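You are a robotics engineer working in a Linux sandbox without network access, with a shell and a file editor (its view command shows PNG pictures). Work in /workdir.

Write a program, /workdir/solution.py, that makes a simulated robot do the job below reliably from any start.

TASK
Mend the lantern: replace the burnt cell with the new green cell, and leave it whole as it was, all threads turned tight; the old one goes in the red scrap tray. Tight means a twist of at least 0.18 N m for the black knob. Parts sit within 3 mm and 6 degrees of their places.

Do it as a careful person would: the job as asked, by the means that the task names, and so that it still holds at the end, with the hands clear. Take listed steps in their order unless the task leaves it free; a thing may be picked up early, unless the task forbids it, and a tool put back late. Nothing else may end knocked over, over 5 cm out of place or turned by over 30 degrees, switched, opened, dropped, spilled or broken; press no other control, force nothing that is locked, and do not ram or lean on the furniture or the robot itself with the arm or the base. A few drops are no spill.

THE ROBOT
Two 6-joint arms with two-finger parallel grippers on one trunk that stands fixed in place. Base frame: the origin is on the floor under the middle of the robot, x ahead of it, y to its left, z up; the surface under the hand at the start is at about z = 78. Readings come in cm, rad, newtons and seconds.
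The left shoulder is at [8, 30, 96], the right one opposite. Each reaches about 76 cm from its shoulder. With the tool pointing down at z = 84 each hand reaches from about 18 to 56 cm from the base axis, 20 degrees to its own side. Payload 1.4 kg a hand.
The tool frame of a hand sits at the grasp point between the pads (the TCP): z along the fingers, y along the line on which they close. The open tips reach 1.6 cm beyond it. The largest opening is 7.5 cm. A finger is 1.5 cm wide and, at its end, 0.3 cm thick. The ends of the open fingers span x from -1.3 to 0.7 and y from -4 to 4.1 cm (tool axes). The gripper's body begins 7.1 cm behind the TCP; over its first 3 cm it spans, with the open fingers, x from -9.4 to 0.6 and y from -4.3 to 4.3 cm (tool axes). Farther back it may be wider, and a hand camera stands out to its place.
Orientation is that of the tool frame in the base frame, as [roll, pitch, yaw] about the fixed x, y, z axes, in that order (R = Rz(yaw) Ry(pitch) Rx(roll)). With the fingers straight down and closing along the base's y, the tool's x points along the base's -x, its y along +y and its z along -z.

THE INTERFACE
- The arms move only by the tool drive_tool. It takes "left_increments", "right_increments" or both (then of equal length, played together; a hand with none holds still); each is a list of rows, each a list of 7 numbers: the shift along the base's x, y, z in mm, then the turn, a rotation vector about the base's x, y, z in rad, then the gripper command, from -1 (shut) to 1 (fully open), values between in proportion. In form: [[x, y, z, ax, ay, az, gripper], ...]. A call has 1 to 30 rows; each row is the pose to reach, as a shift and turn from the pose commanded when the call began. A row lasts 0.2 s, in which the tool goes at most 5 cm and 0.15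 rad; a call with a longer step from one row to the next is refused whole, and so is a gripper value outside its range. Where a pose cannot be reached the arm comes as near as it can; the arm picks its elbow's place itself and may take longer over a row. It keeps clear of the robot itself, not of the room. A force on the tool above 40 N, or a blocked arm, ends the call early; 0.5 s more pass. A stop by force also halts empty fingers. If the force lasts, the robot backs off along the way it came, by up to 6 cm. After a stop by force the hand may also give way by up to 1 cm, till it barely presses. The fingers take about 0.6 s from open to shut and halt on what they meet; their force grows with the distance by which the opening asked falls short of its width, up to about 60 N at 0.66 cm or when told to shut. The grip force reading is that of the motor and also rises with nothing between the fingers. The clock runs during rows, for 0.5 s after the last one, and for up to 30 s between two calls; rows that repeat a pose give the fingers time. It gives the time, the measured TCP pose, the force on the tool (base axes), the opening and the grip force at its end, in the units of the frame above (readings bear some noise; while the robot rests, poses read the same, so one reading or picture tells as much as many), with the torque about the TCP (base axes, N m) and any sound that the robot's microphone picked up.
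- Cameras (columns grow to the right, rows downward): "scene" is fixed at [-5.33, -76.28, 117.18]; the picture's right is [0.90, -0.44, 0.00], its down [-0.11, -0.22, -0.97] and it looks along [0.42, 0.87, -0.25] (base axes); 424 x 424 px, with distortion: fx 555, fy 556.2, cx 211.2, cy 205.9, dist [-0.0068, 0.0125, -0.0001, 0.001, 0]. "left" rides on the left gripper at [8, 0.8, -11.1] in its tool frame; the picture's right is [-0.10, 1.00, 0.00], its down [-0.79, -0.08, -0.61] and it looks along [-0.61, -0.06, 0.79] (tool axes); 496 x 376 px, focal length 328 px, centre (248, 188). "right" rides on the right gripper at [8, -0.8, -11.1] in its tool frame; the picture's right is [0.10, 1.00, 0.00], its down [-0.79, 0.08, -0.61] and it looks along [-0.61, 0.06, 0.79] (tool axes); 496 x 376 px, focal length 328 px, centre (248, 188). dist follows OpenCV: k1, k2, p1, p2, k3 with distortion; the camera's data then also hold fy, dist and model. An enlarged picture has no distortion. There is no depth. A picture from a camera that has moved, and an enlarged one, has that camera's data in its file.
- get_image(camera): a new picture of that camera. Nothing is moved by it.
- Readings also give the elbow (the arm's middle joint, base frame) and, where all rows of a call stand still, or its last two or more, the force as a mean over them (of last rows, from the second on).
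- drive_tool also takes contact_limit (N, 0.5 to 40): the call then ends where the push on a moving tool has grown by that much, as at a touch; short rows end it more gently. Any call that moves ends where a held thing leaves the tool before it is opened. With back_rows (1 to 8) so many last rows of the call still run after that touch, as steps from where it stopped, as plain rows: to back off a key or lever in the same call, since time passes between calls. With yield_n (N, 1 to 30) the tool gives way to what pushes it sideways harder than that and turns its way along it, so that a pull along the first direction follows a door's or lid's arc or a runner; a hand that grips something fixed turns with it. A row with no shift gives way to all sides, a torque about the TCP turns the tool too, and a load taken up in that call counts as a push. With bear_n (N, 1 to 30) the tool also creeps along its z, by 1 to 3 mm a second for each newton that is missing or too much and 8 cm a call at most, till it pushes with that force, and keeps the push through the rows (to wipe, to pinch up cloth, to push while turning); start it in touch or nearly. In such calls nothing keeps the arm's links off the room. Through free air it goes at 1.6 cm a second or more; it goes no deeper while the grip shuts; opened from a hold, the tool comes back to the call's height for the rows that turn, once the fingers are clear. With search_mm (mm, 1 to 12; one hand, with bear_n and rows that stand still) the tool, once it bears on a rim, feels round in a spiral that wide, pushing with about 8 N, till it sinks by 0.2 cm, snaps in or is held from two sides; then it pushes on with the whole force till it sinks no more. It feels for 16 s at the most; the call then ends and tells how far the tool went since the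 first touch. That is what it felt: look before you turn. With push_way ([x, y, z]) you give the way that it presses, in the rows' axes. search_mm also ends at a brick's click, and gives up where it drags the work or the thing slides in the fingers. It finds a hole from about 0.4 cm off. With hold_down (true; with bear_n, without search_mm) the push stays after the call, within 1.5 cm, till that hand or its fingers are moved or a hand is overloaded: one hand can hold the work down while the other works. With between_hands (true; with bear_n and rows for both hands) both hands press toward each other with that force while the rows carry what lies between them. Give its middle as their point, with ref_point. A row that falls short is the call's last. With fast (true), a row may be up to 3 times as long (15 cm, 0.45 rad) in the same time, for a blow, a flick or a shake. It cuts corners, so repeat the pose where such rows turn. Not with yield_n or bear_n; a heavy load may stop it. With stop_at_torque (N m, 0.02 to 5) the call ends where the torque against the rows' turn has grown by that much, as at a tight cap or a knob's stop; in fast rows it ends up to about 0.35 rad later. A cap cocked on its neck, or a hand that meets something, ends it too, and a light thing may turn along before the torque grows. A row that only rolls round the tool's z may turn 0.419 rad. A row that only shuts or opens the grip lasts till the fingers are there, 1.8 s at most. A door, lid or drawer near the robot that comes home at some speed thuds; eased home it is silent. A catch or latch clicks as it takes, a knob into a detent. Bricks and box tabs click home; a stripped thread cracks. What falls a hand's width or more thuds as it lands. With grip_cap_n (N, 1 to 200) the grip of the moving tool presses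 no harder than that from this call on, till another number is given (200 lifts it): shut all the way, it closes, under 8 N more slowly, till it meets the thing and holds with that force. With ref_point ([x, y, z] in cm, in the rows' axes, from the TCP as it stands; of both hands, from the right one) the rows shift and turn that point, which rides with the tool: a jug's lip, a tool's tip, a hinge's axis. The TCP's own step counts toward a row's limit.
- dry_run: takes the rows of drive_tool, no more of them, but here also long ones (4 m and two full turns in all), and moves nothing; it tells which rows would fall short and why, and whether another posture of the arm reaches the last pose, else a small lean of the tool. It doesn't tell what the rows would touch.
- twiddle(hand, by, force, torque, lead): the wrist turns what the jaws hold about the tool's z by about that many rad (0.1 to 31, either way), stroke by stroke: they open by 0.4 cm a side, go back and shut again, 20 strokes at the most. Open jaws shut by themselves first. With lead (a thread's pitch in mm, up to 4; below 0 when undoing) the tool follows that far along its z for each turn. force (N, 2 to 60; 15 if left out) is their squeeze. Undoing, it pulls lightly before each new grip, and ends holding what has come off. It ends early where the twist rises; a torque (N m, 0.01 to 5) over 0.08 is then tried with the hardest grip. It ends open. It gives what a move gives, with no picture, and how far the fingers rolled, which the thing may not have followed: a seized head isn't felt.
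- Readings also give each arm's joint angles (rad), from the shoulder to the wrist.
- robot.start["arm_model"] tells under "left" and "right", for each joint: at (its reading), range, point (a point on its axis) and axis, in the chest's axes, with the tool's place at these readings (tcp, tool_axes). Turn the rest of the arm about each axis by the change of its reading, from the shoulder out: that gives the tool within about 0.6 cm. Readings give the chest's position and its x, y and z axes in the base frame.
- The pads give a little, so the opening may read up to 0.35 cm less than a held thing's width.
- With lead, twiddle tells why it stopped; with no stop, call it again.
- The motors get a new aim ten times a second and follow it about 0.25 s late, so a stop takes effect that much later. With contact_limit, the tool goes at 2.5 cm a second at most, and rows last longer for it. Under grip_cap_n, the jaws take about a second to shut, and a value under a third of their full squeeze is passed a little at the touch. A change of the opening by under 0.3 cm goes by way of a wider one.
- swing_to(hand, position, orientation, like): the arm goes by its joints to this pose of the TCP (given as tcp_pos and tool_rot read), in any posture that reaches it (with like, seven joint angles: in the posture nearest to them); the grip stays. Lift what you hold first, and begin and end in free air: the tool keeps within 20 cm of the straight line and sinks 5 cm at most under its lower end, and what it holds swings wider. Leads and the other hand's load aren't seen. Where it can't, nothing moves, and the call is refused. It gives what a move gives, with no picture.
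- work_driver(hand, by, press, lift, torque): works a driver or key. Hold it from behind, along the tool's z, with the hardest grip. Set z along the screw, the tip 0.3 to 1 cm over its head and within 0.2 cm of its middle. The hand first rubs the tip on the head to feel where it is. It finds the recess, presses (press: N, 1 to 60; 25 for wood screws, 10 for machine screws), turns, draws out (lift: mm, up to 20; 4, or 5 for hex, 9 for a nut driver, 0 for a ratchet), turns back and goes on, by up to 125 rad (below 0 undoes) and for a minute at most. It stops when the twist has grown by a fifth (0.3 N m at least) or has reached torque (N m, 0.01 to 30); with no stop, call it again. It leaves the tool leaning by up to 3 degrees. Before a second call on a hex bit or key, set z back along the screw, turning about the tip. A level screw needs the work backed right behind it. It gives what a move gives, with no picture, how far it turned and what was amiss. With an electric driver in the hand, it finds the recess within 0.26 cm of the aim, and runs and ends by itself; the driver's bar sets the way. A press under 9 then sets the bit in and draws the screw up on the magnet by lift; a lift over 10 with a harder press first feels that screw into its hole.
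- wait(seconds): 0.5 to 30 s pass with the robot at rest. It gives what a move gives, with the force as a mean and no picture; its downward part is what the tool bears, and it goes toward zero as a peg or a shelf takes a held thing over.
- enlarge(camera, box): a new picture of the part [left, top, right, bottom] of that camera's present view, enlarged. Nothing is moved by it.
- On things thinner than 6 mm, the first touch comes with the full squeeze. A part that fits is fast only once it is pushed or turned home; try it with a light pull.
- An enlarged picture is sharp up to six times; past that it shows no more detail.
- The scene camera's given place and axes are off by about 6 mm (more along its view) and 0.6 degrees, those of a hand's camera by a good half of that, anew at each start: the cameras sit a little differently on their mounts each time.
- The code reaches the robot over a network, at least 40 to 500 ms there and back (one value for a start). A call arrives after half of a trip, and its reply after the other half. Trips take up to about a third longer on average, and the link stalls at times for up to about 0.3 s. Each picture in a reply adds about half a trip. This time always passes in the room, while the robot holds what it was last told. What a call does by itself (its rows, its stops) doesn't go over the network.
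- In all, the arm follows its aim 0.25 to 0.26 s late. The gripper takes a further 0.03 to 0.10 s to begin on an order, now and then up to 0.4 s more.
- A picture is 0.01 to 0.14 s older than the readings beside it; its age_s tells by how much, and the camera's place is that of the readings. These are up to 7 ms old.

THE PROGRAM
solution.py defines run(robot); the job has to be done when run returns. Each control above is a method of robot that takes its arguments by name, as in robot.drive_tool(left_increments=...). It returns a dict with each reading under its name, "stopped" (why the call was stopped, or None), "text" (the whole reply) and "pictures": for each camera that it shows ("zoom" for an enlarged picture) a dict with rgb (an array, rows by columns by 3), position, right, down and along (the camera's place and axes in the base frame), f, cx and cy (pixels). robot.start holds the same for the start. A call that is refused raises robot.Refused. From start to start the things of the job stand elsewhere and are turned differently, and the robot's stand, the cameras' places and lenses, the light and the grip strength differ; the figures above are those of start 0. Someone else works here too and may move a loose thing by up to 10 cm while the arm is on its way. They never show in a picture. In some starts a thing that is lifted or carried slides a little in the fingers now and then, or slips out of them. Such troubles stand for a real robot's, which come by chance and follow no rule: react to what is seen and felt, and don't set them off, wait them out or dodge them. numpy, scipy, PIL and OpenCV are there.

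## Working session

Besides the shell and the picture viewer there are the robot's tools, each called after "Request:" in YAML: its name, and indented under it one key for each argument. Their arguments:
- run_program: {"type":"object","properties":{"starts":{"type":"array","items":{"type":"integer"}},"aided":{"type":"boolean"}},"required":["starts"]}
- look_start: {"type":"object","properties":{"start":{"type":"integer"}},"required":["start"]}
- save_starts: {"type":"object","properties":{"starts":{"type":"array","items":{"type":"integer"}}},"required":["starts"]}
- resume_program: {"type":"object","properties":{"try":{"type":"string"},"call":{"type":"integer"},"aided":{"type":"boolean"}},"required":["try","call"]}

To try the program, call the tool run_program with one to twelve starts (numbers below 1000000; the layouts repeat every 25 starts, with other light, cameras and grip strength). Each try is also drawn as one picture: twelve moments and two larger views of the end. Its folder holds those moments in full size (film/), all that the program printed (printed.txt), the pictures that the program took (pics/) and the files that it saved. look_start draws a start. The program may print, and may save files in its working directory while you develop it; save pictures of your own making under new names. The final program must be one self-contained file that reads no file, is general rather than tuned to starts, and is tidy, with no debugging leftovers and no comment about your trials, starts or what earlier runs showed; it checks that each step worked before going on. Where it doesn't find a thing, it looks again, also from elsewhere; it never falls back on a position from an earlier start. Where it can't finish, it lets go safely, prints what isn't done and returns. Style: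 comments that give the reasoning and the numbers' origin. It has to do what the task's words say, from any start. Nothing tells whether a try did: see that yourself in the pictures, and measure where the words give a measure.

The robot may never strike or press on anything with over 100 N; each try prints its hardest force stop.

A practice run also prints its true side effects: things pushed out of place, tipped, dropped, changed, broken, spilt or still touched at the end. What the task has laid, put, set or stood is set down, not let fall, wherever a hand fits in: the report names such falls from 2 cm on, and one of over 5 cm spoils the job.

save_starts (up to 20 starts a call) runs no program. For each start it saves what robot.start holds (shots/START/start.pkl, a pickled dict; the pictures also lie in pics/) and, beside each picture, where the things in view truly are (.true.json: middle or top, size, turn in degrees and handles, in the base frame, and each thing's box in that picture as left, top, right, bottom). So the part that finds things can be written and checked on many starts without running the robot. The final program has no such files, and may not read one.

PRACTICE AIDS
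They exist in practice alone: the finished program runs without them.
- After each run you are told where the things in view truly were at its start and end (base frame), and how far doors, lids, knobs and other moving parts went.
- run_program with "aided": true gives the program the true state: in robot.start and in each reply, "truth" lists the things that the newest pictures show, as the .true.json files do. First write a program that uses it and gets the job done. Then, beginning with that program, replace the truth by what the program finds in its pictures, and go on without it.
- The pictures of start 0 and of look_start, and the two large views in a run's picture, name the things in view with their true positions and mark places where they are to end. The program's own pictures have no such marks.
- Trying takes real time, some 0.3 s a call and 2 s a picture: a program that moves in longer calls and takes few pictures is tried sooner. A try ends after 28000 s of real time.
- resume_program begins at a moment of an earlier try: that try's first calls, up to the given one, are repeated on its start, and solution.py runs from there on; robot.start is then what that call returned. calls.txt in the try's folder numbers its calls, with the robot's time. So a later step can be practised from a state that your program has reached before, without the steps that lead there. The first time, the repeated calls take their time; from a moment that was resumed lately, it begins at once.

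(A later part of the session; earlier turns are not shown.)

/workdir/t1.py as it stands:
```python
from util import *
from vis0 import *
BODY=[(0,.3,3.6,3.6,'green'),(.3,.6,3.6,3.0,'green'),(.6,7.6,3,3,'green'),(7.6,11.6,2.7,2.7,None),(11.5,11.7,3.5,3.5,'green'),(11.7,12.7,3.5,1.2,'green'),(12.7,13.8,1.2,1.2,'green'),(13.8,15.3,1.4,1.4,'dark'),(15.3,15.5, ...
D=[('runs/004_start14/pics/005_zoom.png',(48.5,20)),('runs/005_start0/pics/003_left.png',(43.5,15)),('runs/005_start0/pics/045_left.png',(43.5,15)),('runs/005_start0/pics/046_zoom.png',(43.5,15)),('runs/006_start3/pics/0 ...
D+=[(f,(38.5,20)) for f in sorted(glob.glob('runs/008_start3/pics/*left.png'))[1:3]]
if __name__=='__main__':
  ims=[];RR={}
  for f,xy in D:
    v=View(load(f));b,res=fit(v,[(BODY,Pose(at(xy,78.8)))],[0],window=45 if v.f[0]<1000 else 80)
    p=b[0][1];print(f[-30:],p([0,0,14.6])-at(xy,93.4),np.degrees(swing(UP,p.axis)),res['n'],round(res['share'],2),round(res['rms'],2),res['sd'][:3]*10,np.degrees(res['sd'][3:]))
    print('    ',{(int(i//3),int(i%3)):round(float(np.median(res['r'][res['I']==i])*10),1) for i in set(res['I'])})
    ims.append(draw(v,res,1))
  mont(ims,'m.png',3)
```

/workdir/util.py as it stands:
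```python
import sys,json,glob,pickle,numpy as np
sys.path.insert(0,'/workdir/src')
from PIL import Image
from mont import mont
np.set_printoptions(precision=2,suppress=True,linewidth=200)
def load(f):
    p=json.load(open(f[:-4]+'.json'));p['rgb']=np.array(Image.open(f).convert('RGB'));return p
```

View /workdir/m.png

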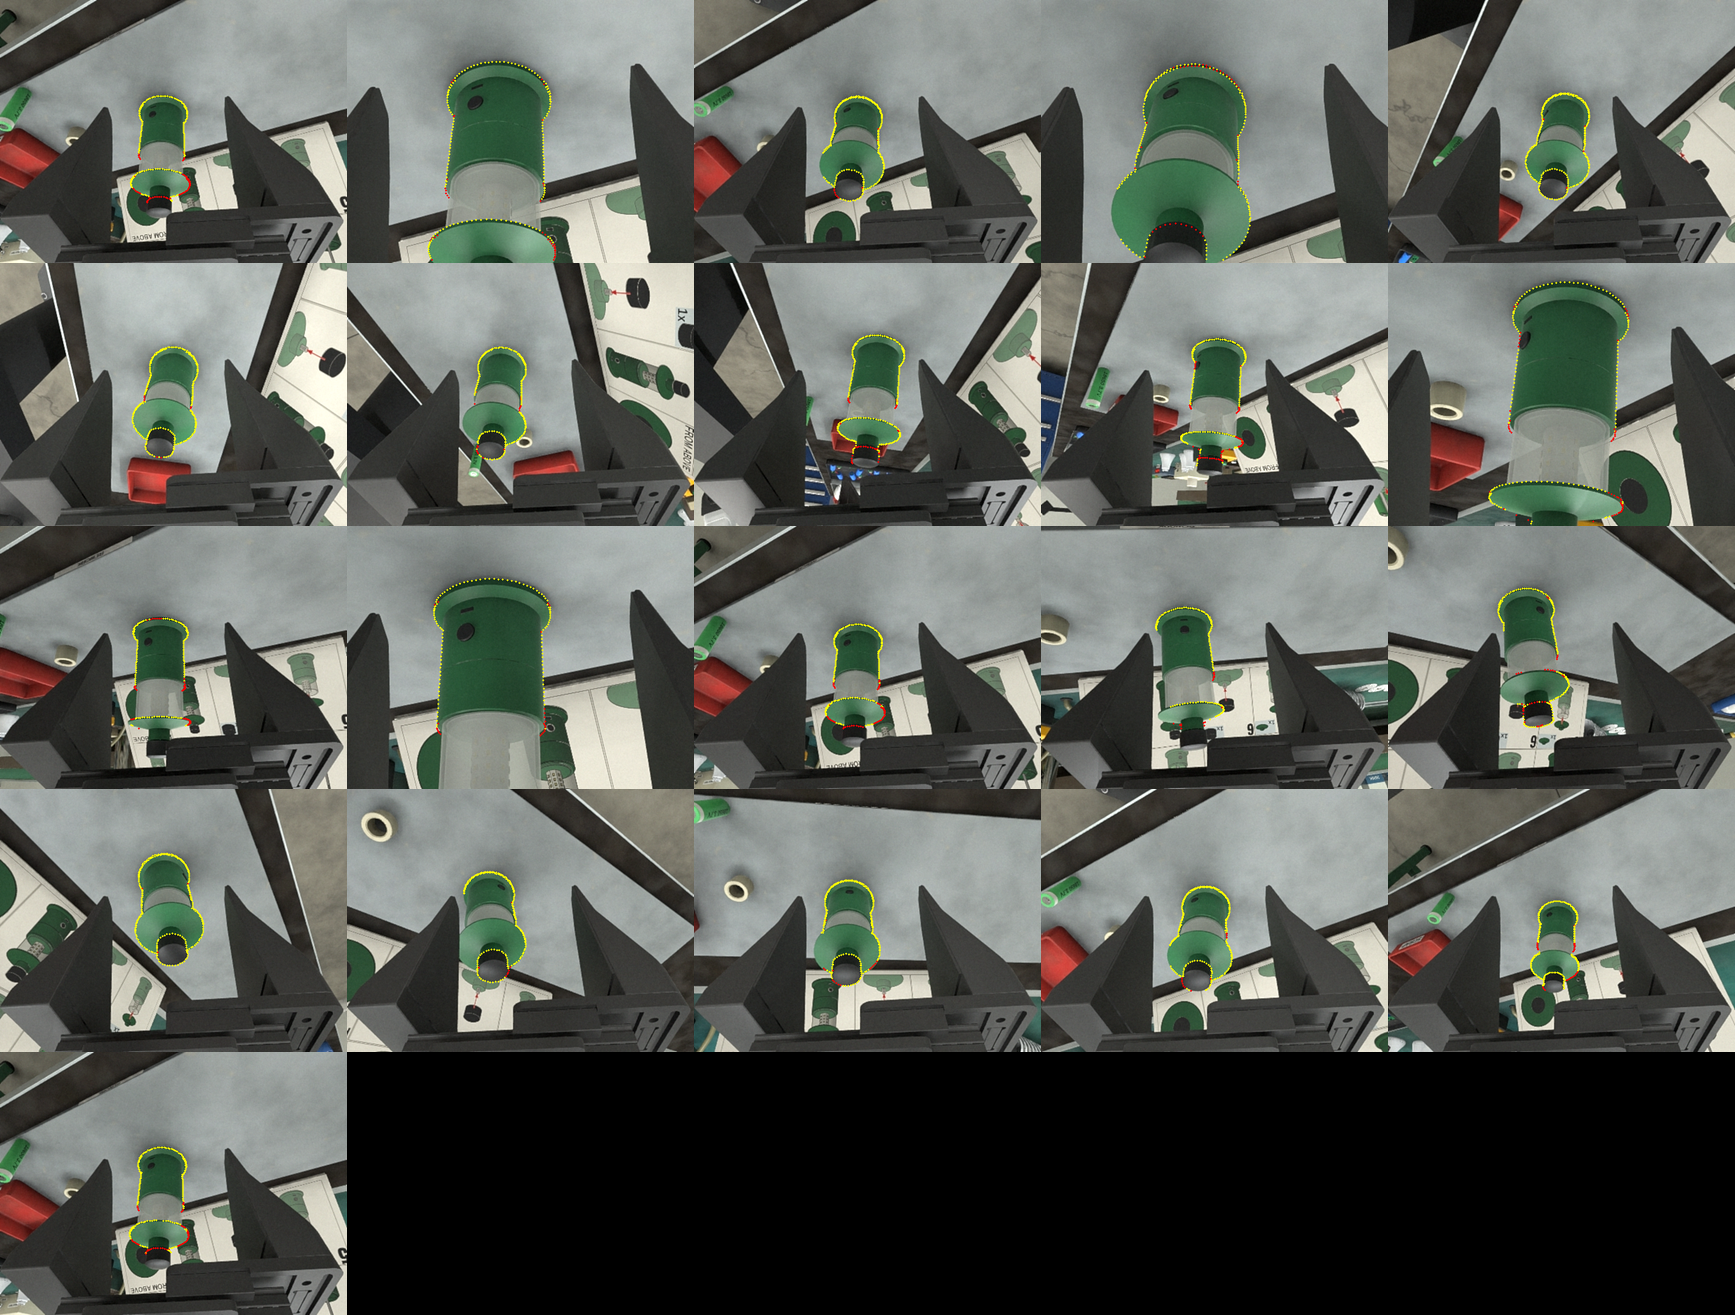

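```bash
cd /workdir; ls; ls src runs; cat src/geo.py; cat src/arm1.py
```

```text
all010.pkl
an1.py
an2.py
kin.py
m.png
m0.png
m1.png
m2.png
mont.py
pics
runs
shots
solution.py
src
start0
t1.py
t2.py
t3.py
tab.py
util.py
runs:
002_start1
004_start14
005_start0
006_start3
007_start13
008_start3
009_start3
010_start0
010_start1
010_start2
010_start8

src:
arm0.py
arm1.py
geo.py
vis0.py
import numpy as np
import cv2
from scipy.spatial.transform import Rotation

UP = np.array([0.0, 0.0, 1.0])


def unit(v):
    return v / np.linalg.norm(v)


def rot(v):
    """Rotation matrix of a rotation vector."""
    return cv2.Rodrigues(np.array(v, float))[0]


def rotvec(R):
    return Rotation.from_matrix(R).as_rotvec()


def turn(degrees):
    """Rotation about the vertical, anticlockwise from above."""
    return rot(UP * np.radians(degrees))


def swing(a, b):
    """Rotation vector of the shortest turn from direction a to direction b."""
    c = np.cross(a, b)
    s = np.linalg.norm(c)
    return c * (np.arctan2(s, a @ b) / s) if s > 1e-9 else np.zeros(3)


def angle(a, b):
    return np.degrees(np.linalg.norm(swing(unit(a), unit(b))))


def wrap(degrees):
    return (degrees + 180.0) % 360.0 - 180.0


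def heading(v):
    return np.degrees(np.arctan2(v[1], v[0]))


def at(xy, z):
    return np.array([xy[0], xy[1], z], float)


def across(axis):
    """Two unit vectors square to an axis."""
    e = unit(np.cross(axis, [0.0, 1.0, 0.0] if abs(axis[1]) < 0.9 else [1.0, 0.0, 0.0]))
    return e, np.cross(axis, e)


class Pose:
    """A rigid placement: x -> R x + p."""

    def __init__(self, p=(0, 0, 0), R=np.eye(3)):
        self.p, self.R = np.array(p, float), np.array(R, float)

    def __call__(self, x):
        return np.asarray(x, float) @ self.R.T + self.p

    def __matmul__(self, other):
        return Pose(self(other.p), self.R @ other.R)

    def inv(self):
        return Pose(-self.R.T @ self.p, self.R.T)

    @property
    def axis(self):
        return self.R[:, 2]

    def shifted(self, d):
        return Pose(self.p + d, self.R)

    def raised(self, h):
        """Slid along its own axis."""
        return self.shifted(self.axis * h)

    def turned(self, R, about):
        return Pose(about + R @ (self.p - about), R @ self.R)

    def toward(self, other, share):
        return Pose(self.p + (other.p - self.p) * share,
                    rot(rotvec(other.R @ self.R.T) * share) @ self.R)
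import numpy as np, time, pickle
from scipy.spatial.transform import Rotation as Rot
np.set_printoptions(precision=2,suppress=True,linewidth=200)
DOWN=np.array([[-1,0,0],[0,1,0],[0,0,-1.]])
Z=np.array([0,0,1.])
def rot(v):
    v=np.asarray(v,float);a=np.linalg.norm(v)
    if a<1e-12: return np.eye(3)
    x,y,z=v/a;K=np.array([[0,-z,y],[z,0,-x],[-y,x,0]])
    return np.eye(3)+np.sin(a)*K+(1-np.cos(a))*K@K
def rv(R): return Rot.from_matrix(R).as_rotvec()
def ori(yaw=0,lean=0):
    return rot([0,0,np.radians(yaw)])@rot([0,-np.radians(lean),0])@DOWN
class Kin:
    def __init__(s,m,chest):
        J=[0,1,3,4,5,6]
        s.at=np.array(m['at'])[J];s.rng=np.array(m['range'])[J];s.pt=np.array(m['point'])[J]+chest
        s.ax=np.array(m['axis'])[J];s.ax/=np.linalg.norm(s.ax,axis=1)[:,None]
        s.tcp=np.array(m['tcp'])+chest
        u,_,v=np.linalg.svd(np.array(m['tool_axes']).T);s.R=u@v
    def fk(s,q):
        R=np.eye(3);t=np.zeros(3);pts=[];axs=[]
        for j in range(6):
            pts.append(R@s.pt[j]+t);axs.append(R@s.ax[j])
            Rj=rot(s.ax[j]*(q[j]-s.at[j]))
            t=t+R@(s.pt[j]-Rj@s.pt[j]);R=R@Rj
        p=R@s.tcp+t;axs=np.array(axs)
        return p,R@s.R,np.vstack([np.cross(axs,p-np.array(pts)).T,axs.T])
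    def ik(s,p,R,q):
        q=np.array(q,float);W=np.array([1,1,1,20,20,20.])
        for i in range(40):
            pp,RR,J=s.fk(q);e=np.r_[p-pp,rv(R@RR.T)]*W
            if np.linalg.norm(e)<1e-3: break
            J=J*W[:,None];d=np.linalg.solve(J.T@J+.05*np.eye(6),J.T@e)
            q=np.clip(q+d*min(1,.4/np.abs(d).max()),s.rng[:,0],s.rng[:,1])
        return q,np.linalg.norm(e)
KP=np.array([80,80,80,10,10,10.])
class A:
    def __init__(s,robot,h='left',model=None):
        s.r=robot;s.last=robot.start;s.log=[];s.h=h;s.g=1
        s.k=Kin((model or robot.start['arm_model'])[h],np.array([0,0,96.]))
        s.cp,s.cR=s.pose();s.q=np.array(s.last[h+'_joint angles'])[[0,1,3,4,5,6]]
        s.b=np.array([[-8,-18,-18,-14,-14,-14],[8,18,18,14,14,14]])*1e-3
        s.off=np.zeros(6)
    def pose(s):
        return np.array(s.last[s.h+'_tcp_pos']),Rot.from_euler('xyz',s.last[s.h+'_tool_rot']).as_matrix()
    def joints(s):
        s.q=s.k.ik(*s.pose(),s.q)[0];return s.q
    def send(s,poses,**kw):
        out=[];pp,pR=s.cp,s.cR
        for p,R in poses:
            w=rv(R@pR.T);n=max(1,int(np.ceil(max(np.linalg.norm(p-pp)/4.8,np.linalg.norm(w)/.145))))
            out+=[(pp+(p-pp)*k/n,rot(w*k/n)@pR) for k in range(1,n+1)];pp,pR=p,R
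        for i in range(0,len(out),30):
            part=out[i:i+30]
            rows=[[float(x) for x in(*((p-s.cp)*10),*rv(R@s.cR.T),s.g)] for p,R in part]
            s.last=s.r.drive_tool(**{s.h+'_increments':rows},**kw);s.cp,s.cR=part[-1]
    def follow(s,poses,w=None,hold=2,learn=True,tag=''):
        q0=q=s.joints().copy();cmds=[]
        for p,R in poses:
            qn,e=s.k.ik(p,R,q)
            if e>.05: print('unreachable',p,e)
            d=qn-q
            s.off=np.where(d>4e-4,s.b[1],np.where(d<-4e-4,s.b[0],s.off));q=qn
            qc=q+s.off
            if w is not None:
                J=s.k.fk(q)[2].copy();J[:3]/=100;qc=qc+J.T@w/KP
            cmds.append(s.k.fk(qc)[:2])
        s.send(cmds+[cmds[-1]]*hold)
        qm=s.joints();e=qc-qm
        if learn and w is None:
            for j in range(6):
                if abs(qm[j]-q0[j])>.004 and s.off[j]*(qm[j]-q0[j])>0:
                    i=int(s.off[j]>0);s.b[i,j]+=.7*(e[j]-s.b[i,j])
        mp,mR=s.pose();l=s.last;h=s.h
        print(tag,'t',l['t'],'at',mp,'err',mp-p,np.degrees(rv(mR@R.T)).round(1),'e',(e*1e3).round(0),'F',l.get(h+'_mean force',l[h+'_wrist_force']),l[h+'_ft_torque'],'gap',l[h+'_finger_gap'],l[h+'_grip_force'],l['stopped'] or '',[x for x in l['text'].split('\n') if not x.startswith(('left_','right_','chest','t:','left joints'))] or '')
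        s.log.append(dict(qc=qc,q=qm.copy(),q0=q0,w=w,r={k:v for k,v in l.items() if k!='pictures'}))
    def move(s,p,R,speed=2,**kw):
        p=np.array(p,float);p0,R0=s.pose();w=rv(R@R0.T)
        n=max(1,int(np.ceil(max(np.linalg.norm(p-p0)/speed,np.linalg.norm(w)/.1))))
        f=np.arange(1,n+1)/n
        if n>2: f=np.r_[f[:-1],1-.4/n,1-.1/n,1]
        s.follow([(p0+(p-p0)*k,rot(w*k)@R0) for k in f],**kw)
    def fine(s,p,R,n=2):
        for i in range(n): s.move(p,R)
    def grip(s,g,**kw):
        s.g=g;s.send([(s.cp,s.cR)],**kw);print('grip',s.last['t'],s.last[s.h+'_finger_gap'],s.last[s.h+'_grip_force'])
    def truth(s,names=('knob','hat','body')):
        r=s.r.get_image(camera=s.h)
        print('    ',*[f"{t['name']} {t.get('centre')} {t.get('yaw')} {t.get('tilt')} |" for t in r.get('truth',[]) if any(n in t['name'] for n in names)])
        return r
```

```bash
cd /workdir; cat src/vis0.py; cat t3.py; cat solution.py | tail -120
```

```text
from geo import *
class View:
    def __init__(s,pic,pose=None):
        s.rgb=np.asarray(pic['rgb']).astype(np.float32)
        u,_,v=np.linalg.svd(np.array([pic['right'],pic['down'],pic['along']],float).T)
        s.read=Pose(pic['position'],u@v);s.pose=pose or s.read
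        s.f=np.array([pic['f'],pic.get('fy',pic['f'])]);s.c=np.array([pic['cx'],pic['cy']],float)-0.5
        s.h,s.w=s.rgb.shape[:2]
        if 'dist' in pic:
            K=np.array([[s.f[0],0,s.c[0]],[0,s.f[1],s.c[1]],[0,0,1]]);s.rgb=cv2.undistort(s.rgb,K,np.array(pic['dist'],float))
        s.hidden=np.zeros((s.h,s.w),np.uint8)
        b=cv2.GaussianBlur(s.rgb,(0,0),0.8);R,G,B=b[...,0],b[...,1],b[...,2];lum=b.mean(2)
        s.maps={'green':(G-(R+B)/2)/(lum+15),'dark':-0.45*np.log(b.max(2)+12)}
        s.lin={'green':G-(R+B)/2,'dark':-b.max(2)}
    def project(s,X):
        x=(np.asarray(X)-s.pose.p)@s.pose.R
        return x[...,:2]/np.maximum(x[...,2:],1e-3)*s.f+s.c
    def ray(s,uv):
        uv=np.asarray(uv,float);d=np.concatenate([(uv-s.c)/s.f,np.ones(uv.shape[:-1]+(1,))],-1)
        return d@s.pose.R.T
    def on_plane(s,uv,z):
        d=s.ray(uv);return s.pose.p+d*((z-s.pose.p[2])/d[...,2:])
    def sample(s,img,uv):
        uv=np.asarray(uv,np.float32)
        return cv2.remap(img,uv[...,0],uv[...,1],cv2.INTER_LINEAR,borderMode=cv2.BORDER_REPLICATE)
# solids: (z0,z1,r0,r1,material)
def blocked(solids,pose,eye,X,shrink=0.0):
    inv=pose.inv();c=inv(eye);d=inv(X)-c;hit=np.zeros(len(X),bool)
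    dz=np.where(np.abs(d[:,2])<1e-6,1e-6,d[:,2])
    for z0,z1,r0,r1,_ in solids:
        ta,tb=(z0+shrink-c[2])/dz,(z1-shrink-c[2])/dz
        lo,hi=np.maximum(np.minimum(ta,tb),0),np.minimum(np.maximum(ta,tb),1)
        k=(r1-r0)/(z1-z0);ra=r0-shrink+k*(c[2]-z0);rb=k*d[:,2]
        A=d[:,0]**2+d[:,1]**2-rb**2;B=c[0]*d[:,0]+c[1]*d[:,1]-ra*rb;C=c[0]**2+c[1]**2-ra**2
        mid=np.clip(-B/np.where(np.abs(A)<1e-9,1e-9,A),lo,np.maximum(lo,hi))
        hit|=(lo<hi)&(np.min([A*t*t+2*B*t+C for t in(lo,hi,mid)],0)<0)
    return hit
def outline(view,bodies,k,step=0.25):
    """samples on the silhouette of body k"""
    solids,pose=bodies[k];eye=view.pose.p;c=pose.inv()(eye)
    X=[];T=[];O=[];M=[];I=[]
    for i,(z0,z1,r0,r1,m) in enumerate(solids):
        if m is None: continue
        for e,(r,z) in enumerate(((r0,z0),(r1,z1))):
            a=np.linspace(0,2*np.pi,max(12,int(2*np.pi*r/step)),endpoint=False)
            rad=np.c_[np.cos(a),np.sin(a),0*a]
            X.append(rad*r+[0,0,z]);T.append(np.c_[-np.sin(a),np.cos(a),0*a]);O.append(rad);M+=[m]*len(a);I+=[i*3+e]*len(a)
        dist=np.hypot(c[0],c[1]);rc=r0+(r1-r0)*(c[2]-z0)/(z1-z0)
        if abs(rc)<dist and z1-z0>step:
            for sg in(-1,1):
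                a=np.arctan2(c[1],c[0])+sg*np.arccos(rc/dist);rad=np.array([np.cos(a),np.sin(a),0])
                n=int((z1-z0)/step);t=((np.arange(n)+.5)/n)[:,None]
                p0,p1=rad*r0+[0,0,z0],rad*r1+[0,0,z1]
                X.append(p0+(p1-p0)*t);T.append(np.tile(unit(p1-p0),(n,1)));O.append(np.tile(rad,(n,1)));M+=[m]*n;I+=[i*3+2]*n
    X=pose(np.vstack(X));T=np.vstack(T)@pose.R.T;O=np.vstack(O)@pose.R.T;M=np.array(M);I=np.array(I)
    N=np.cross(X-eye,T);N/=np.linalg.norm(N,axis=1)[:,None];N*=np.sign((N*O).sum(1))[:,None]
    keep=np.ones(len(X),bool);out=X+N*0.02;far=X+N*0.12;far=eye+(far-eye)*3
    for so,po in bodies:
        keep&=~blocked(so,po,eye,out)
        for m in set(M):
            same=[x for x in so if x[4]==m];sel=keep&(M==m)
            if same and sel.any(): keep[sel]=~blocked(same,po,eye,far[sel])
    uv=view.project(X);n=(N@view.pose.R)[:,:2];n/=np.linalg.norm(n,axis=1)[:,None]
    keep&=(uv[:,0]>3)&(uv[:,0]<view.w-4)&(uv[:,1]>3)&(uv[:,1]<view.h-4)
    iu=np.clip(uv,0,[view.w-1,view.h-1]).round().astype(int);keep&=view.hidden[iu[:,1],iu[:,0]]==0
    return X[keep],N[keep],uv[keep],n[keep],M[keep],I[keep]
def seek(view,uv,n,M,reach):
    s=np.arange(-reach-2,reach+2.01,0.5);t=n[:,::-1]*[1,-1]
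    off=np.zeros(len(uv));strength=np.zeros(len(uv))
    for m in set(M):
        k=M==m;P=uv[k,None]+s[None,:,None]*n[k,None]
        def slope(img):
            v=sum(view.sample(img,P+d*t[k,None]) for d in(-1.5,0,1.5))/3
            return v[:,:-4]-v[:,4:]
        g=slope(view.maps[m]);ss=s[2:-2]
        j=np.argmax(np.minimum(g,.25+.2*g)*np.exp(-.5*(ss/reach)**2),1);rows=np.arange(len(j))
        lin=np.where(np.abs(ss[None]-ss[j][:,None])<=1.5,slope(view.lin[m]),-1e3)
        j2=np.clip(np.argmax(lin,1),1,len(ss)-2);l=slope(view.lin[m]);a,b,c=l[rows,j2-1],l[rows,j2],l[rows,j2+1]
        off[k]=ss[j2]+.5*np.clip((a-c)/np.minimum(2*(a-2*b+c),-1e-6),-1,1);strength[k]=g[rows,j]
    return off,strength
def coarse(view,bodies,ks,window):
    S=[outline(view,bodies,k,.35) for k in ks];uv,n,M=[np.concatenate([x[i] for x in S]) for i in(2,3,4)]
    st=max(1,int(window/25));g=np.arange(-int(window),int(window)+1,st);du,dv=np.meshgrid(g,g);score=np.zeros(du.shape)
    for m in set(M):
        b=cv2.GaussianBlur(view.maps[m],(0,0),max(1.5,st*1.2));sc=max(1.5,st*1.2)*2.5/8
        G=np.pad(np.dstack([cv2.Sobel(b,-1,1,0),cv2.Sobel(b,-1,0,1)])*sc*(view.hidden==0)[...,None],((g[-1]+2-g[0],)*2,(g[-1]+2-g[0],)*2,(0,0)))
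        for (u,v),nn in zip(uv[M==m].round().astype(int)+g[-1]+2-g[0],n[M==m]):
            p=G[v+g[0]:v+g[-1]+1:st,u+g[0]:u+g[-1]+1:st]
            score+=np.clip(-(p@nn)-.7*np.abs(p@[nn[1],-nn[0]]),0,.2)
    score*=np.exp(-.15*(du**2+dv**2)/window**2)
    j=np.unravel_index(np.argmax(score),score.shape)
    return np.array([du[j],dv[j]],float),score[j]/max(len(uv),1)/.2
def fit(view,bodies,ks,window=0,sig=(1.0,4.0),reaches=(10,8,6,4,3,2.5,2.5)):
    bodies=list(bodies);X=np.vstack([outline(view,bodies,k)[0] for k in ks]);cen=X.mean(0)
    def move(R,about,t=0):
        for k in ks: bodies[k]=(bodies[k][0],bodies[k][1].turned(R,about).shifted(t))
    if window:
        d,sc=coarse(view,bodies,ks,window);u=view.project(cen)
        R=rot(swing(unit(view.ray(u)),unit(view.ray(u+d))));move(R,view.pose.p);cen=view.pose.p+R@(cen-view.pose.p)
    e1,e2=across(bodies[ks[0]][1].axis);x=np.zeros(5);P=np.diag(1/np.array([sig[0]]*3+[np.radians(sig[1])]*2)**2)
    for reach in reaches:
        S=[outline(view,bodies,k) for k in ks];X,N,uv,n,M,I=[np.concatenate(z) for z in zip(*S)]
        off,st=seek(view,uv,n,M,reach)
        px=view.f[0]/((X-view.pose.p)@view.pose.axis)*np.linalg.norm(X-view.pose.p,axis=1)/((X-view.pose.p)@view.pose.axis)
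        px=view.f[0]/((X-view.pose.p)@view.pose.axis)/np.linalg.norm((N@view.pose.R)[:,:2],axis=1)
        J=np.c_[N,(np.cross(e1,X-cen)*N).sum(1),(np.cross(e2,X-cen)*N).sum(1)]*px[:,None]
        w0=np.clip((st-.03)/.08,0,1);d=np.zeros(5)
        for sc in(reach,reach/2,max(.6,reach/4),max(.5,reach/5)):
            r=off-J@d;w=w0/(1+(r/sc)**2)**2/4
            H=J.T@(J*w[:,None])+P;d=np.linalg.solve(H,J.T@(w*off)-P@x)
        x+=d;move(rot(e1*d[3]+e2*d[4]),cen,d[:3]);cen=cen+d[:3]
    r=off-J@d;good=(np.abs(r)<1.2)&(w0>.5)
    return bodies,dict(share=good.mean(),n=len(r),rms=np.sqrt(np.mean(r[good]**2)),sd=np.sqrt(np.diag(np.linalg.inv(H))),uv=uv,nn=n,off=off,good=good,I=I,r=r/px,K=np.concatenate([[k]*len(s[0]) for k,s in zip(ks,S)]),J=J,w=w,px=px,N=N,X=X)
def draw(view,res,scale=2):
    im=cv2.resize(np.clip(view.rgb*1.3,0,255).astype(np.uint8),None,fx=scale,fy=scale,interpolation=cv2.INTER_CUBIC)
    for u,g in zip(res['uv'],res['good']): cv2.circle(im,tuple(((u+.5)*scale-.5).round().astype(int).tolist()),1,(255,255,0) if g else (255,0,0),-1)
    return im
from util import *
from vis0 import *
from arm1 import Kin
from t1 import BODY
BODY=[(0,.3,3.6,3.6,'green'),(.3,.6,3.6,3.0,'green'),(.6,7.6,3,3,'green'),(7.6,11.6,2.7,2.7,None),(11.57,11.75,3.5,3.5,'green'),(11.75,12.7,3.5,1.2,'green'),(12.7,13.8,1.2,1.2,'green'),(13.8,15.2,1.4,1.4,'dark'),(15.2,15.5,1.4,.3,'dark')]
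def tool(s,h): return Pose(s[h+'_tcp_pos'],Rotation.from_euler('xyz',s[h+'_tool_rot']).as_matrix())
def mask(v,T,gap):
    for sg in(-1,1):
        g=gap/2
        P=[(x,sg*y,z) for x,y,z in[(.6,g-.3,1.9),(-1,g-.3,1.9),(.6,g+.7,1.9),(.9,g-.3,-6),(.9,g+3.4,-6),(-9,g-.3,-6)]]
        cv2.fillConvexPoly(v.hidden,cv2.convexHull(v.project(T(P)).round().astype(np.int32)),1)
    P=[(x,y,-6) for x in(.9,-9.4) for y in(-7,7)]
    cv2.fillConvexPoly(v.hidden,cv2.convexHull(v.project(T(P)).round().astype(np.int32)),1)
if __name__=='__main__':
  ALL={}
  for st in(0,1,2,8):
    D=pickle.load(open(f'runs/010_start{st}/cal.pkl','rb'));L=D['L'];ims=[];rows=[];prev=None
    for o in D['out']:
        v=View(o['pic']);T=tool(o['r'],'left');mask(v,T,7.5)
        p0=Pose(at(L,78.8))
        if prev is not None and v.f[0]>400: p0=prev
        best=None
        for k in range(2):
            b,res=fit(v,[(BODY,p0)],[0],window=(70 if v.f[0]<400 else 10) if k==0 else 20,sig=(2,8),reaches=(14,12,10,8,6,4,3,2.5,2.5));p0=b[0][1]
        prev=p0
        rows.append(dict(o,pose=p0,res=res,view=v,T=T))
        if st in(0,2):print(st,o['key'],int(v.f[0]),p0([0,0,14.6])-at(L,93.4),np.degrees(swing(UP,p0.axis))[:2],res['n'],round(res['share'],2),round(res['rms'],2))
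        ims.append(draw(v,res,1))
    ALL[st]=(D['start'],L,rows)
    if st==0:mont(ims,'m.png',5,.7)
  pickle.dump(ALL,open('all010.pkl','wb'))
import numpy as np, time, pickle
from scipy.spatial.transform import Rotation as Rot
np.set_printoptions(precision=2,suppress=True,linewidth=200)
DOWN=np.array([[-1,0,0],[0,1,0],[0,0,-1.]])
Z=np.array([0,0,1.])
def rot(v):
    v=np.asarray(v,float);a=np.linalg.norm(v)
    if a<1e-12: return np.eye(3)
    x,y,z=v/a;K=np.array([[0,-z,y],[z,0,-x],[-y,x,0]])
    return np.eye(3)+np.sin(a)*K+(1-np.cos(a))*K@K
def rv(R): return Rot.from_matrix(R).as_rotvec()
def ori(yaw=0,lean=0):
    return rot([0,0,np.radians(yaw)])@rot([0,-np.radians(lean),0])@DOWN
class Kin:
    def __init__(s,m,chest):
        J=[0,1,3,4,5,6]
        s.at=np.array(m['at'])[J];s.rng=np.array(m['range'])[J];s.pt=np.array(m['point'])[J]+chest
        s.ax=np.array(m['axis'])[J];s.ax/=np.linalg.norm(s.ax,axis=1)[:,None]
        s.tcp=np.array(m['tcp'])+chest
        u,_,v=np.linalg.svd(np.array(m['tool_axes']).T);s.R=u@v
    def fk(s,q):
        R=np.eye(3);t=np.zeros(3);pts=[];axs=[]
        for j in range(6):
            pts.append(R@s.pt[j]+t);axs.append(R@s.ax[j])
            Rj=rot(s.ax[j]*(q[j]-s.at[j]))
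            t=t+R@(s.pt[j]-Rj@s.pt[j]);R=R@Rj
        p=R@s.tcp+t;axs=np.array(axs)
        return p,R@s.R,np.vstack([np.cross(axs,p-np.array(pts)).T,axs.T])
    def ik(s,p,R,q):
        q=np.array(q,float);W=np.array([1,1,1,20,20,20.])
        for i in range(40):
            pp,RR,J=s.fk(q);e=np.r_[p-pp,rv(R@RR.T)]*W
            if np.linalg.norm(e)<1e-3: break
            J=J*W[:,None];d=np.linalg.solve(J.T@J+.05*np.eye(6),J.T@e)
            q=np.clip(q+d*min(1,.4/np.abs(d).max()),s.rng[:,0],s.rng[:,1])
        return q,np.linalg.norm(e)
KP=np.array([80,80,80,10,10,10.])
class A:
    def __init__(s,robot,h='left',model=None):
        s.r=robot;s.last=robot.start;s.log=[];s.h=h;s.g=1
        s.k=Kin((model or robot.start['arm_model'])[h],np.array([0,0,96.]))
        s.cp,s.cR=s.pose();s.q=np.array(s.last[h+'_joint angles'])[[0,1,3,4,5,6]]
        s.b=np.array([[-8,-18,-18,-14,-14,-14],[8,18,18,14,14,14]])*1e-3
        s.off=np.zeros(6)
    def pose(s):
        return np.array(s.last[s.h+'_tcp_pos']),Rot.from_euler('xyz',s.last[s.h+'_tool_rot']).as_matrix()
    def joints(s):
        s.q=s.k.ik(*s.pose(),s.q)[0];return s.q
    def send(s,poses,**kw):
        out=[];pp,pR=s.cp,s.cR
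        for p,R in poses:
            w=rv(R@pR.T);n=max(1,int(np.ceil(max(np.linalg.norm(p-pp)/4.8,np.linalg.norm(w)/.145))))
            out+=[(pp+(p-pp)*k/n,rot(w*k/n)@pR) for k in range(1,n+1)];pp,pR=p,R
        for i in range(0,len(out),30):
            part=out[i:i+30]
            rows=[[float(x) for x in(*((p-s.cp)*10),*rv(R@s.cR.T),s.g)] for p,R in part]
            s.last=s.r.drive_tool(**{s.h+'_increments':rows},**kw);s.cp,s.cR=part[-1]
    def follow(s,poses,w=None,hold=2,learn=True,tag=''):
        q0=q=s.joints().copy();cmds=[]
        for p,R in poses:
            qn,e=s.k.ik(p,R,q)
            if e>.05: print('unreachable',p,e)
            d=qn-q
            s.off=np.where(d>4e-4,s.b[1],np.where(d<-4e-4,s.b[0],s.off));q=qn
            qc=q+s.off
            if w is not None:
                J=s.k.fk(q)[2].copy();J[:3]/=100;qc=qc+J.T@w/KP
            cmds.append(s.k.fk(qc)[:2])
        s.send(cmds+[cmds[-1]]*hold)
        qm=s.joints();e=qc-qm
        if learn and w is None:
            for j in range(6):
                if abs(qm[j]-q0[j])>.004 and s.off[j]*(qm[j]-q0[j])>0:
                    i=int(s.off[j]>0);s.b[i,j]+=.7*(e[j]-s.b[i,j])
        mp,mR=s.pose();l=s.last;h=s.h
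        print(tag,'t',l['t'],'at',mp,'err',mp-p,np.degrees(rv(mR@R.T)).round(1),'e',(e*1e3).round(0),'F',l.get(h+'_mean force',l[h+'_wrist_force']),l[h+'_ft_torque'],'gap',l[h+'_finger_gap'],l[h+'_grip_force'],l['stopped'] or '',[x for x in l['text'].split('\n') if not x.startswith(('left_','right_','chest','t:','left joints'))] or '')
        s.log.append(dict(qc=qc,q=qm.copy(),q0=q0,w=w,r={k:v for k,v in l.items() if k!='pictures'}))
    def move(s,p,R,speed=2,**kw):
        p=np.array(p,float);p0,R0=s.pose();w=rv(R@R0.T)
        n=max(1,int(np.ceil(max(np.linalg.norm(p-p0)/speed,np.linalg.norm(w)/.1))))
        f=np.arange(1,n+1)/n
        if n>2: f=np.r_[f[:-1],1-.4/n,1-.1/n,1]
        s.follow([(p0+(p-p0)*k,rot(w*k)@R0) for k in f],**kw)
    def fine(s,p,R,n=2):
        for i in range(n): s.move(p,R)
    def grip(s,g,**kw):
        s.g=g;s.send([(s.cp,s.cR)],**kw);print('grip',s.last['t'],s.last[s.h+'_finger_gap'],s.last[s.h+'_grip_force'])
    def truth(s,names=('knob','hat','body')):
        r=s.r.get_image(camera=s.h)
        print('    ',*[f"{t['name']} {t.get('centre')} {t.get('yaw')} {t.get('tilt')} |" for t in r.get('truth',[]) if any(n in t['name'] for n in names)])
        return r
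def run(robot):
    t0=time.time()
    a=A(robot)
    L=np.array([t for t in robot.start['truth'] if t['name']=='lantern body'][0]['centre']);L[2]=87
    rad=np.degrees(np.arctan2(L[1]-30,L[0]-6))
    a.move(a.cp+[-5,0,12],ori(0,20))
    out=[]
    def look(yaw,lean,d,zoom=False):
        R=ori(rad+yaw,lean);p=L-R@np.array([-.61,-.06,.79])*d-R@np.array([8,.8,-11.1])
        a.move(p,R,speed=3.5,hold=1)
        pic=robot.get_image(camera='left')['pictures']['left']
        out.append(dict(pic=pic,r=a.log[-1]['r'],q=a.q.copy(),qc=a.log[-1]['qc'],key=(yaw,lean,d)))
        if zoom:
            out.append(dict(out[-1],pic=robot.enlarge(camera='left',box=[133,95,363,270])['pictures']['zoom']))
    for y,l,d,z in [(0,20,30,1),(0,0,28,1),(-30,0,28,0),(-60,0,28,0),(-85,0,28,0),(-60,20,28,0),(-30,30,28,1),(0,35,28,1),(0,20,30,0),(30,30,28,0),(60,20,28,0),(85,0,28,0),(60,0,28,0),(30,0,28,0),(0,0,28,0),(0,10,36,0),(0,20,30,0)]:
        look(y,l,d,z)
    pickle.dump(dict(start=robot.start,L=L,out=out),open('cal.pkl','wb'))
    print('real',t0,time.time())
```

```bash
cd /workdir; for d in runs/*; do echo $d $(ls $d | tr '\n' ' '); done; ls runs/002_start1/pics runs/004_start14/pics | head -80; cat shots/3/pics/*scene*.true.json | head -150
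```

```text
runs/002_start1 pics
runs/004_start14 calls.txt film film.png pics printed.txt solution.py z0.png z1.png z2.png z3.png z4.png z5.png
runs/005_start0 calls.txt film film.png log.pkl pics printed.txt solution.py
runs/006_start3 calls.txt film film.png pics printed.txt solution.py
runs/007_start13 calls.txt film film.png pics printed.txt solution.py
runs/008_start3 calls.txt film film.png log.pkl pics printed.txt solution.py
runs/009_start3 calls.txt film film.png pics printed.txt solution.py
runs/010_start0 cal.pkl calls.txt film film.png pics printed.txt solution.py
runs/010_start1 cal.pkl calls.txt film film.png pics printed.txt solution.py
runs/010_start2 cal.pkl calls.txt film film.png pics printed.txt solution.py
runs/010_start8 cal.pkl calls.txt film film.png pics printed.txt solution.py
runs/002_start1/pics:
000_left.json
000_left.png
000_right.json
000_right.png
000_scene.json
000_scene.png

runs/004_start14/pics:
000_left.json
000_left.png
000_right.json
000_right.png
000_scene.json
000_scene.png
001_zoom.json
001_zoom.png
002_zoom.json
002_zoom.png
003_zoom.json
003_zoom.png
004_zoom.json
004_zoom.png
005_zoom.json
005_zoom.png
006_zoom.json
006_zoom.png
007_zoom.json
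007_zoom.png
{"time_s": 0.0, "things": [{"name": "green cell", "centre": [41.2, 13.2, 82.0], "size": [1.8, 1.8, 6.5], "yaw": -117.0, "tilt": 0, "foot_top_z": [78.8, 85.3], "box": [229, 244, 240, 281]}, {"name": "light tower", "centre": [38.5, 20.0, 86.9], "size": [6.0, 6.0, 6.6], "yaw": -90.0, "tilt": 0, "foot_top_z": [83.6, 90.2], "box": [192, 213, 224, 249]}, {"name": "lantern globe", "centre": [38.5, 20.0, 88.5], "size": [5.4, 5.4, 4.2], "yaw": -90.0, "tilt": 0, "foot_top_z": [86.4, 90.6], "box": [194, 212, 223, 234]}, {"name": "lantern hat", "centre": [38.5, 20.0, 91.4], "size": [7.0, 7.0, 2.3], "yaw": -90.0, "tilt": 0, "foot_top_z": [90.3, 92.6], "box": [189, 198, 227, 213]}, {"name": "black knob", "centre": [38.5, 20.0, 93.4], "size": [2.8, 2.8, 1.7], "yaw": -90.0, "tilt": 0, "foot_top_z": [92.6, 94.3], "box": [200, 188, 215, 199]}, {"name": "red scrap tray", "top": [36.6, -4.4, 79.2], "size": [10.8, 11.8], "yaw": 15.0}, {"name": "lantern body", "centre": [38.5, 20.0, 86.2], "size": [7.2, 7.2, 14.8], "yaw": -90.0, "tilt": 0, "foot_top_z": [78.8, 93.6], "box": [190, 244, 227, 275]}, {"name": "battery lead", "centre": [38.4, -40.8, 79.1], "moves": "turns", "axis": [-0.72, -0.69, -0.1], "pivot": [38.7, -41.2, 79.2], "now": 0.0, "shut_open": [0.0, 110.0]}, {"name": "battery lead", "centre": [37.5, -40.6, 79.0], "moves": "turns", "axis": [-0.13, 0.14, 0.98], "pivot": [38.0, -40.5, 79.0], "now": -0.0, "shut_open": [0.0, 110.0]}, {"name": "grey rework board", "centre": [37.5, 20.0, 79.5], "size": [76.0, 24.0, 3.0], "yaw": -90.0, "tilt": 0, "foot_top_z": [78.0, 81.0], "box": [128, 213, 375, 389]}, {"name": "battery lead", "centre": [38.8, -41.6, 79.3], "moves": "turns", "axis": [-0.24, 0.11, 0.96], "pivot": [38.8, -42.1, 79.3], "now": 0.0, "shut_open": [0.0, 110.0]}, {"name":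 "battery", "centre": [45.1, -43.0, 79.3], "size": [1.8, 1.8, 6.5], "yaw": 3.0, "tilt": 90, "foot_top_z": [78.4, 80.2]}, {"name": "battery", "centre": [38.7, -45.4, 79.3], "size": [1.8, 1.8, 6.5], "yaw": 174.0, "tilt": 90, "foot_top_z": [78.4, 80.2]}, {"name": "driver board", "centre": [42.7, -45.2, 78.6], "moves": "turns", "axis": [-0.27, 0.96, -0.11], "pivot": [43.1, -46.8, 78.8], "now": 0.0, "shut_open": [0.0, 170.0]}, {"name": "battery", "centre": [49.7, -43.0, 79.3], "size": [1.8, 1.8, 6.5], "yaw": 6.0, "tilt": 90, "foot_top_z": [78.4, 80.2]}, {"name": "driver board", "centre": [52.6, -44.8, 78.6], "moves": "turns", "axis": [0.11, 0.99, -0.11], "pivot": [52.5, -46.5, 78.8], "now": -0.0, "shut_open": [0.0, 170.0]}]}
```

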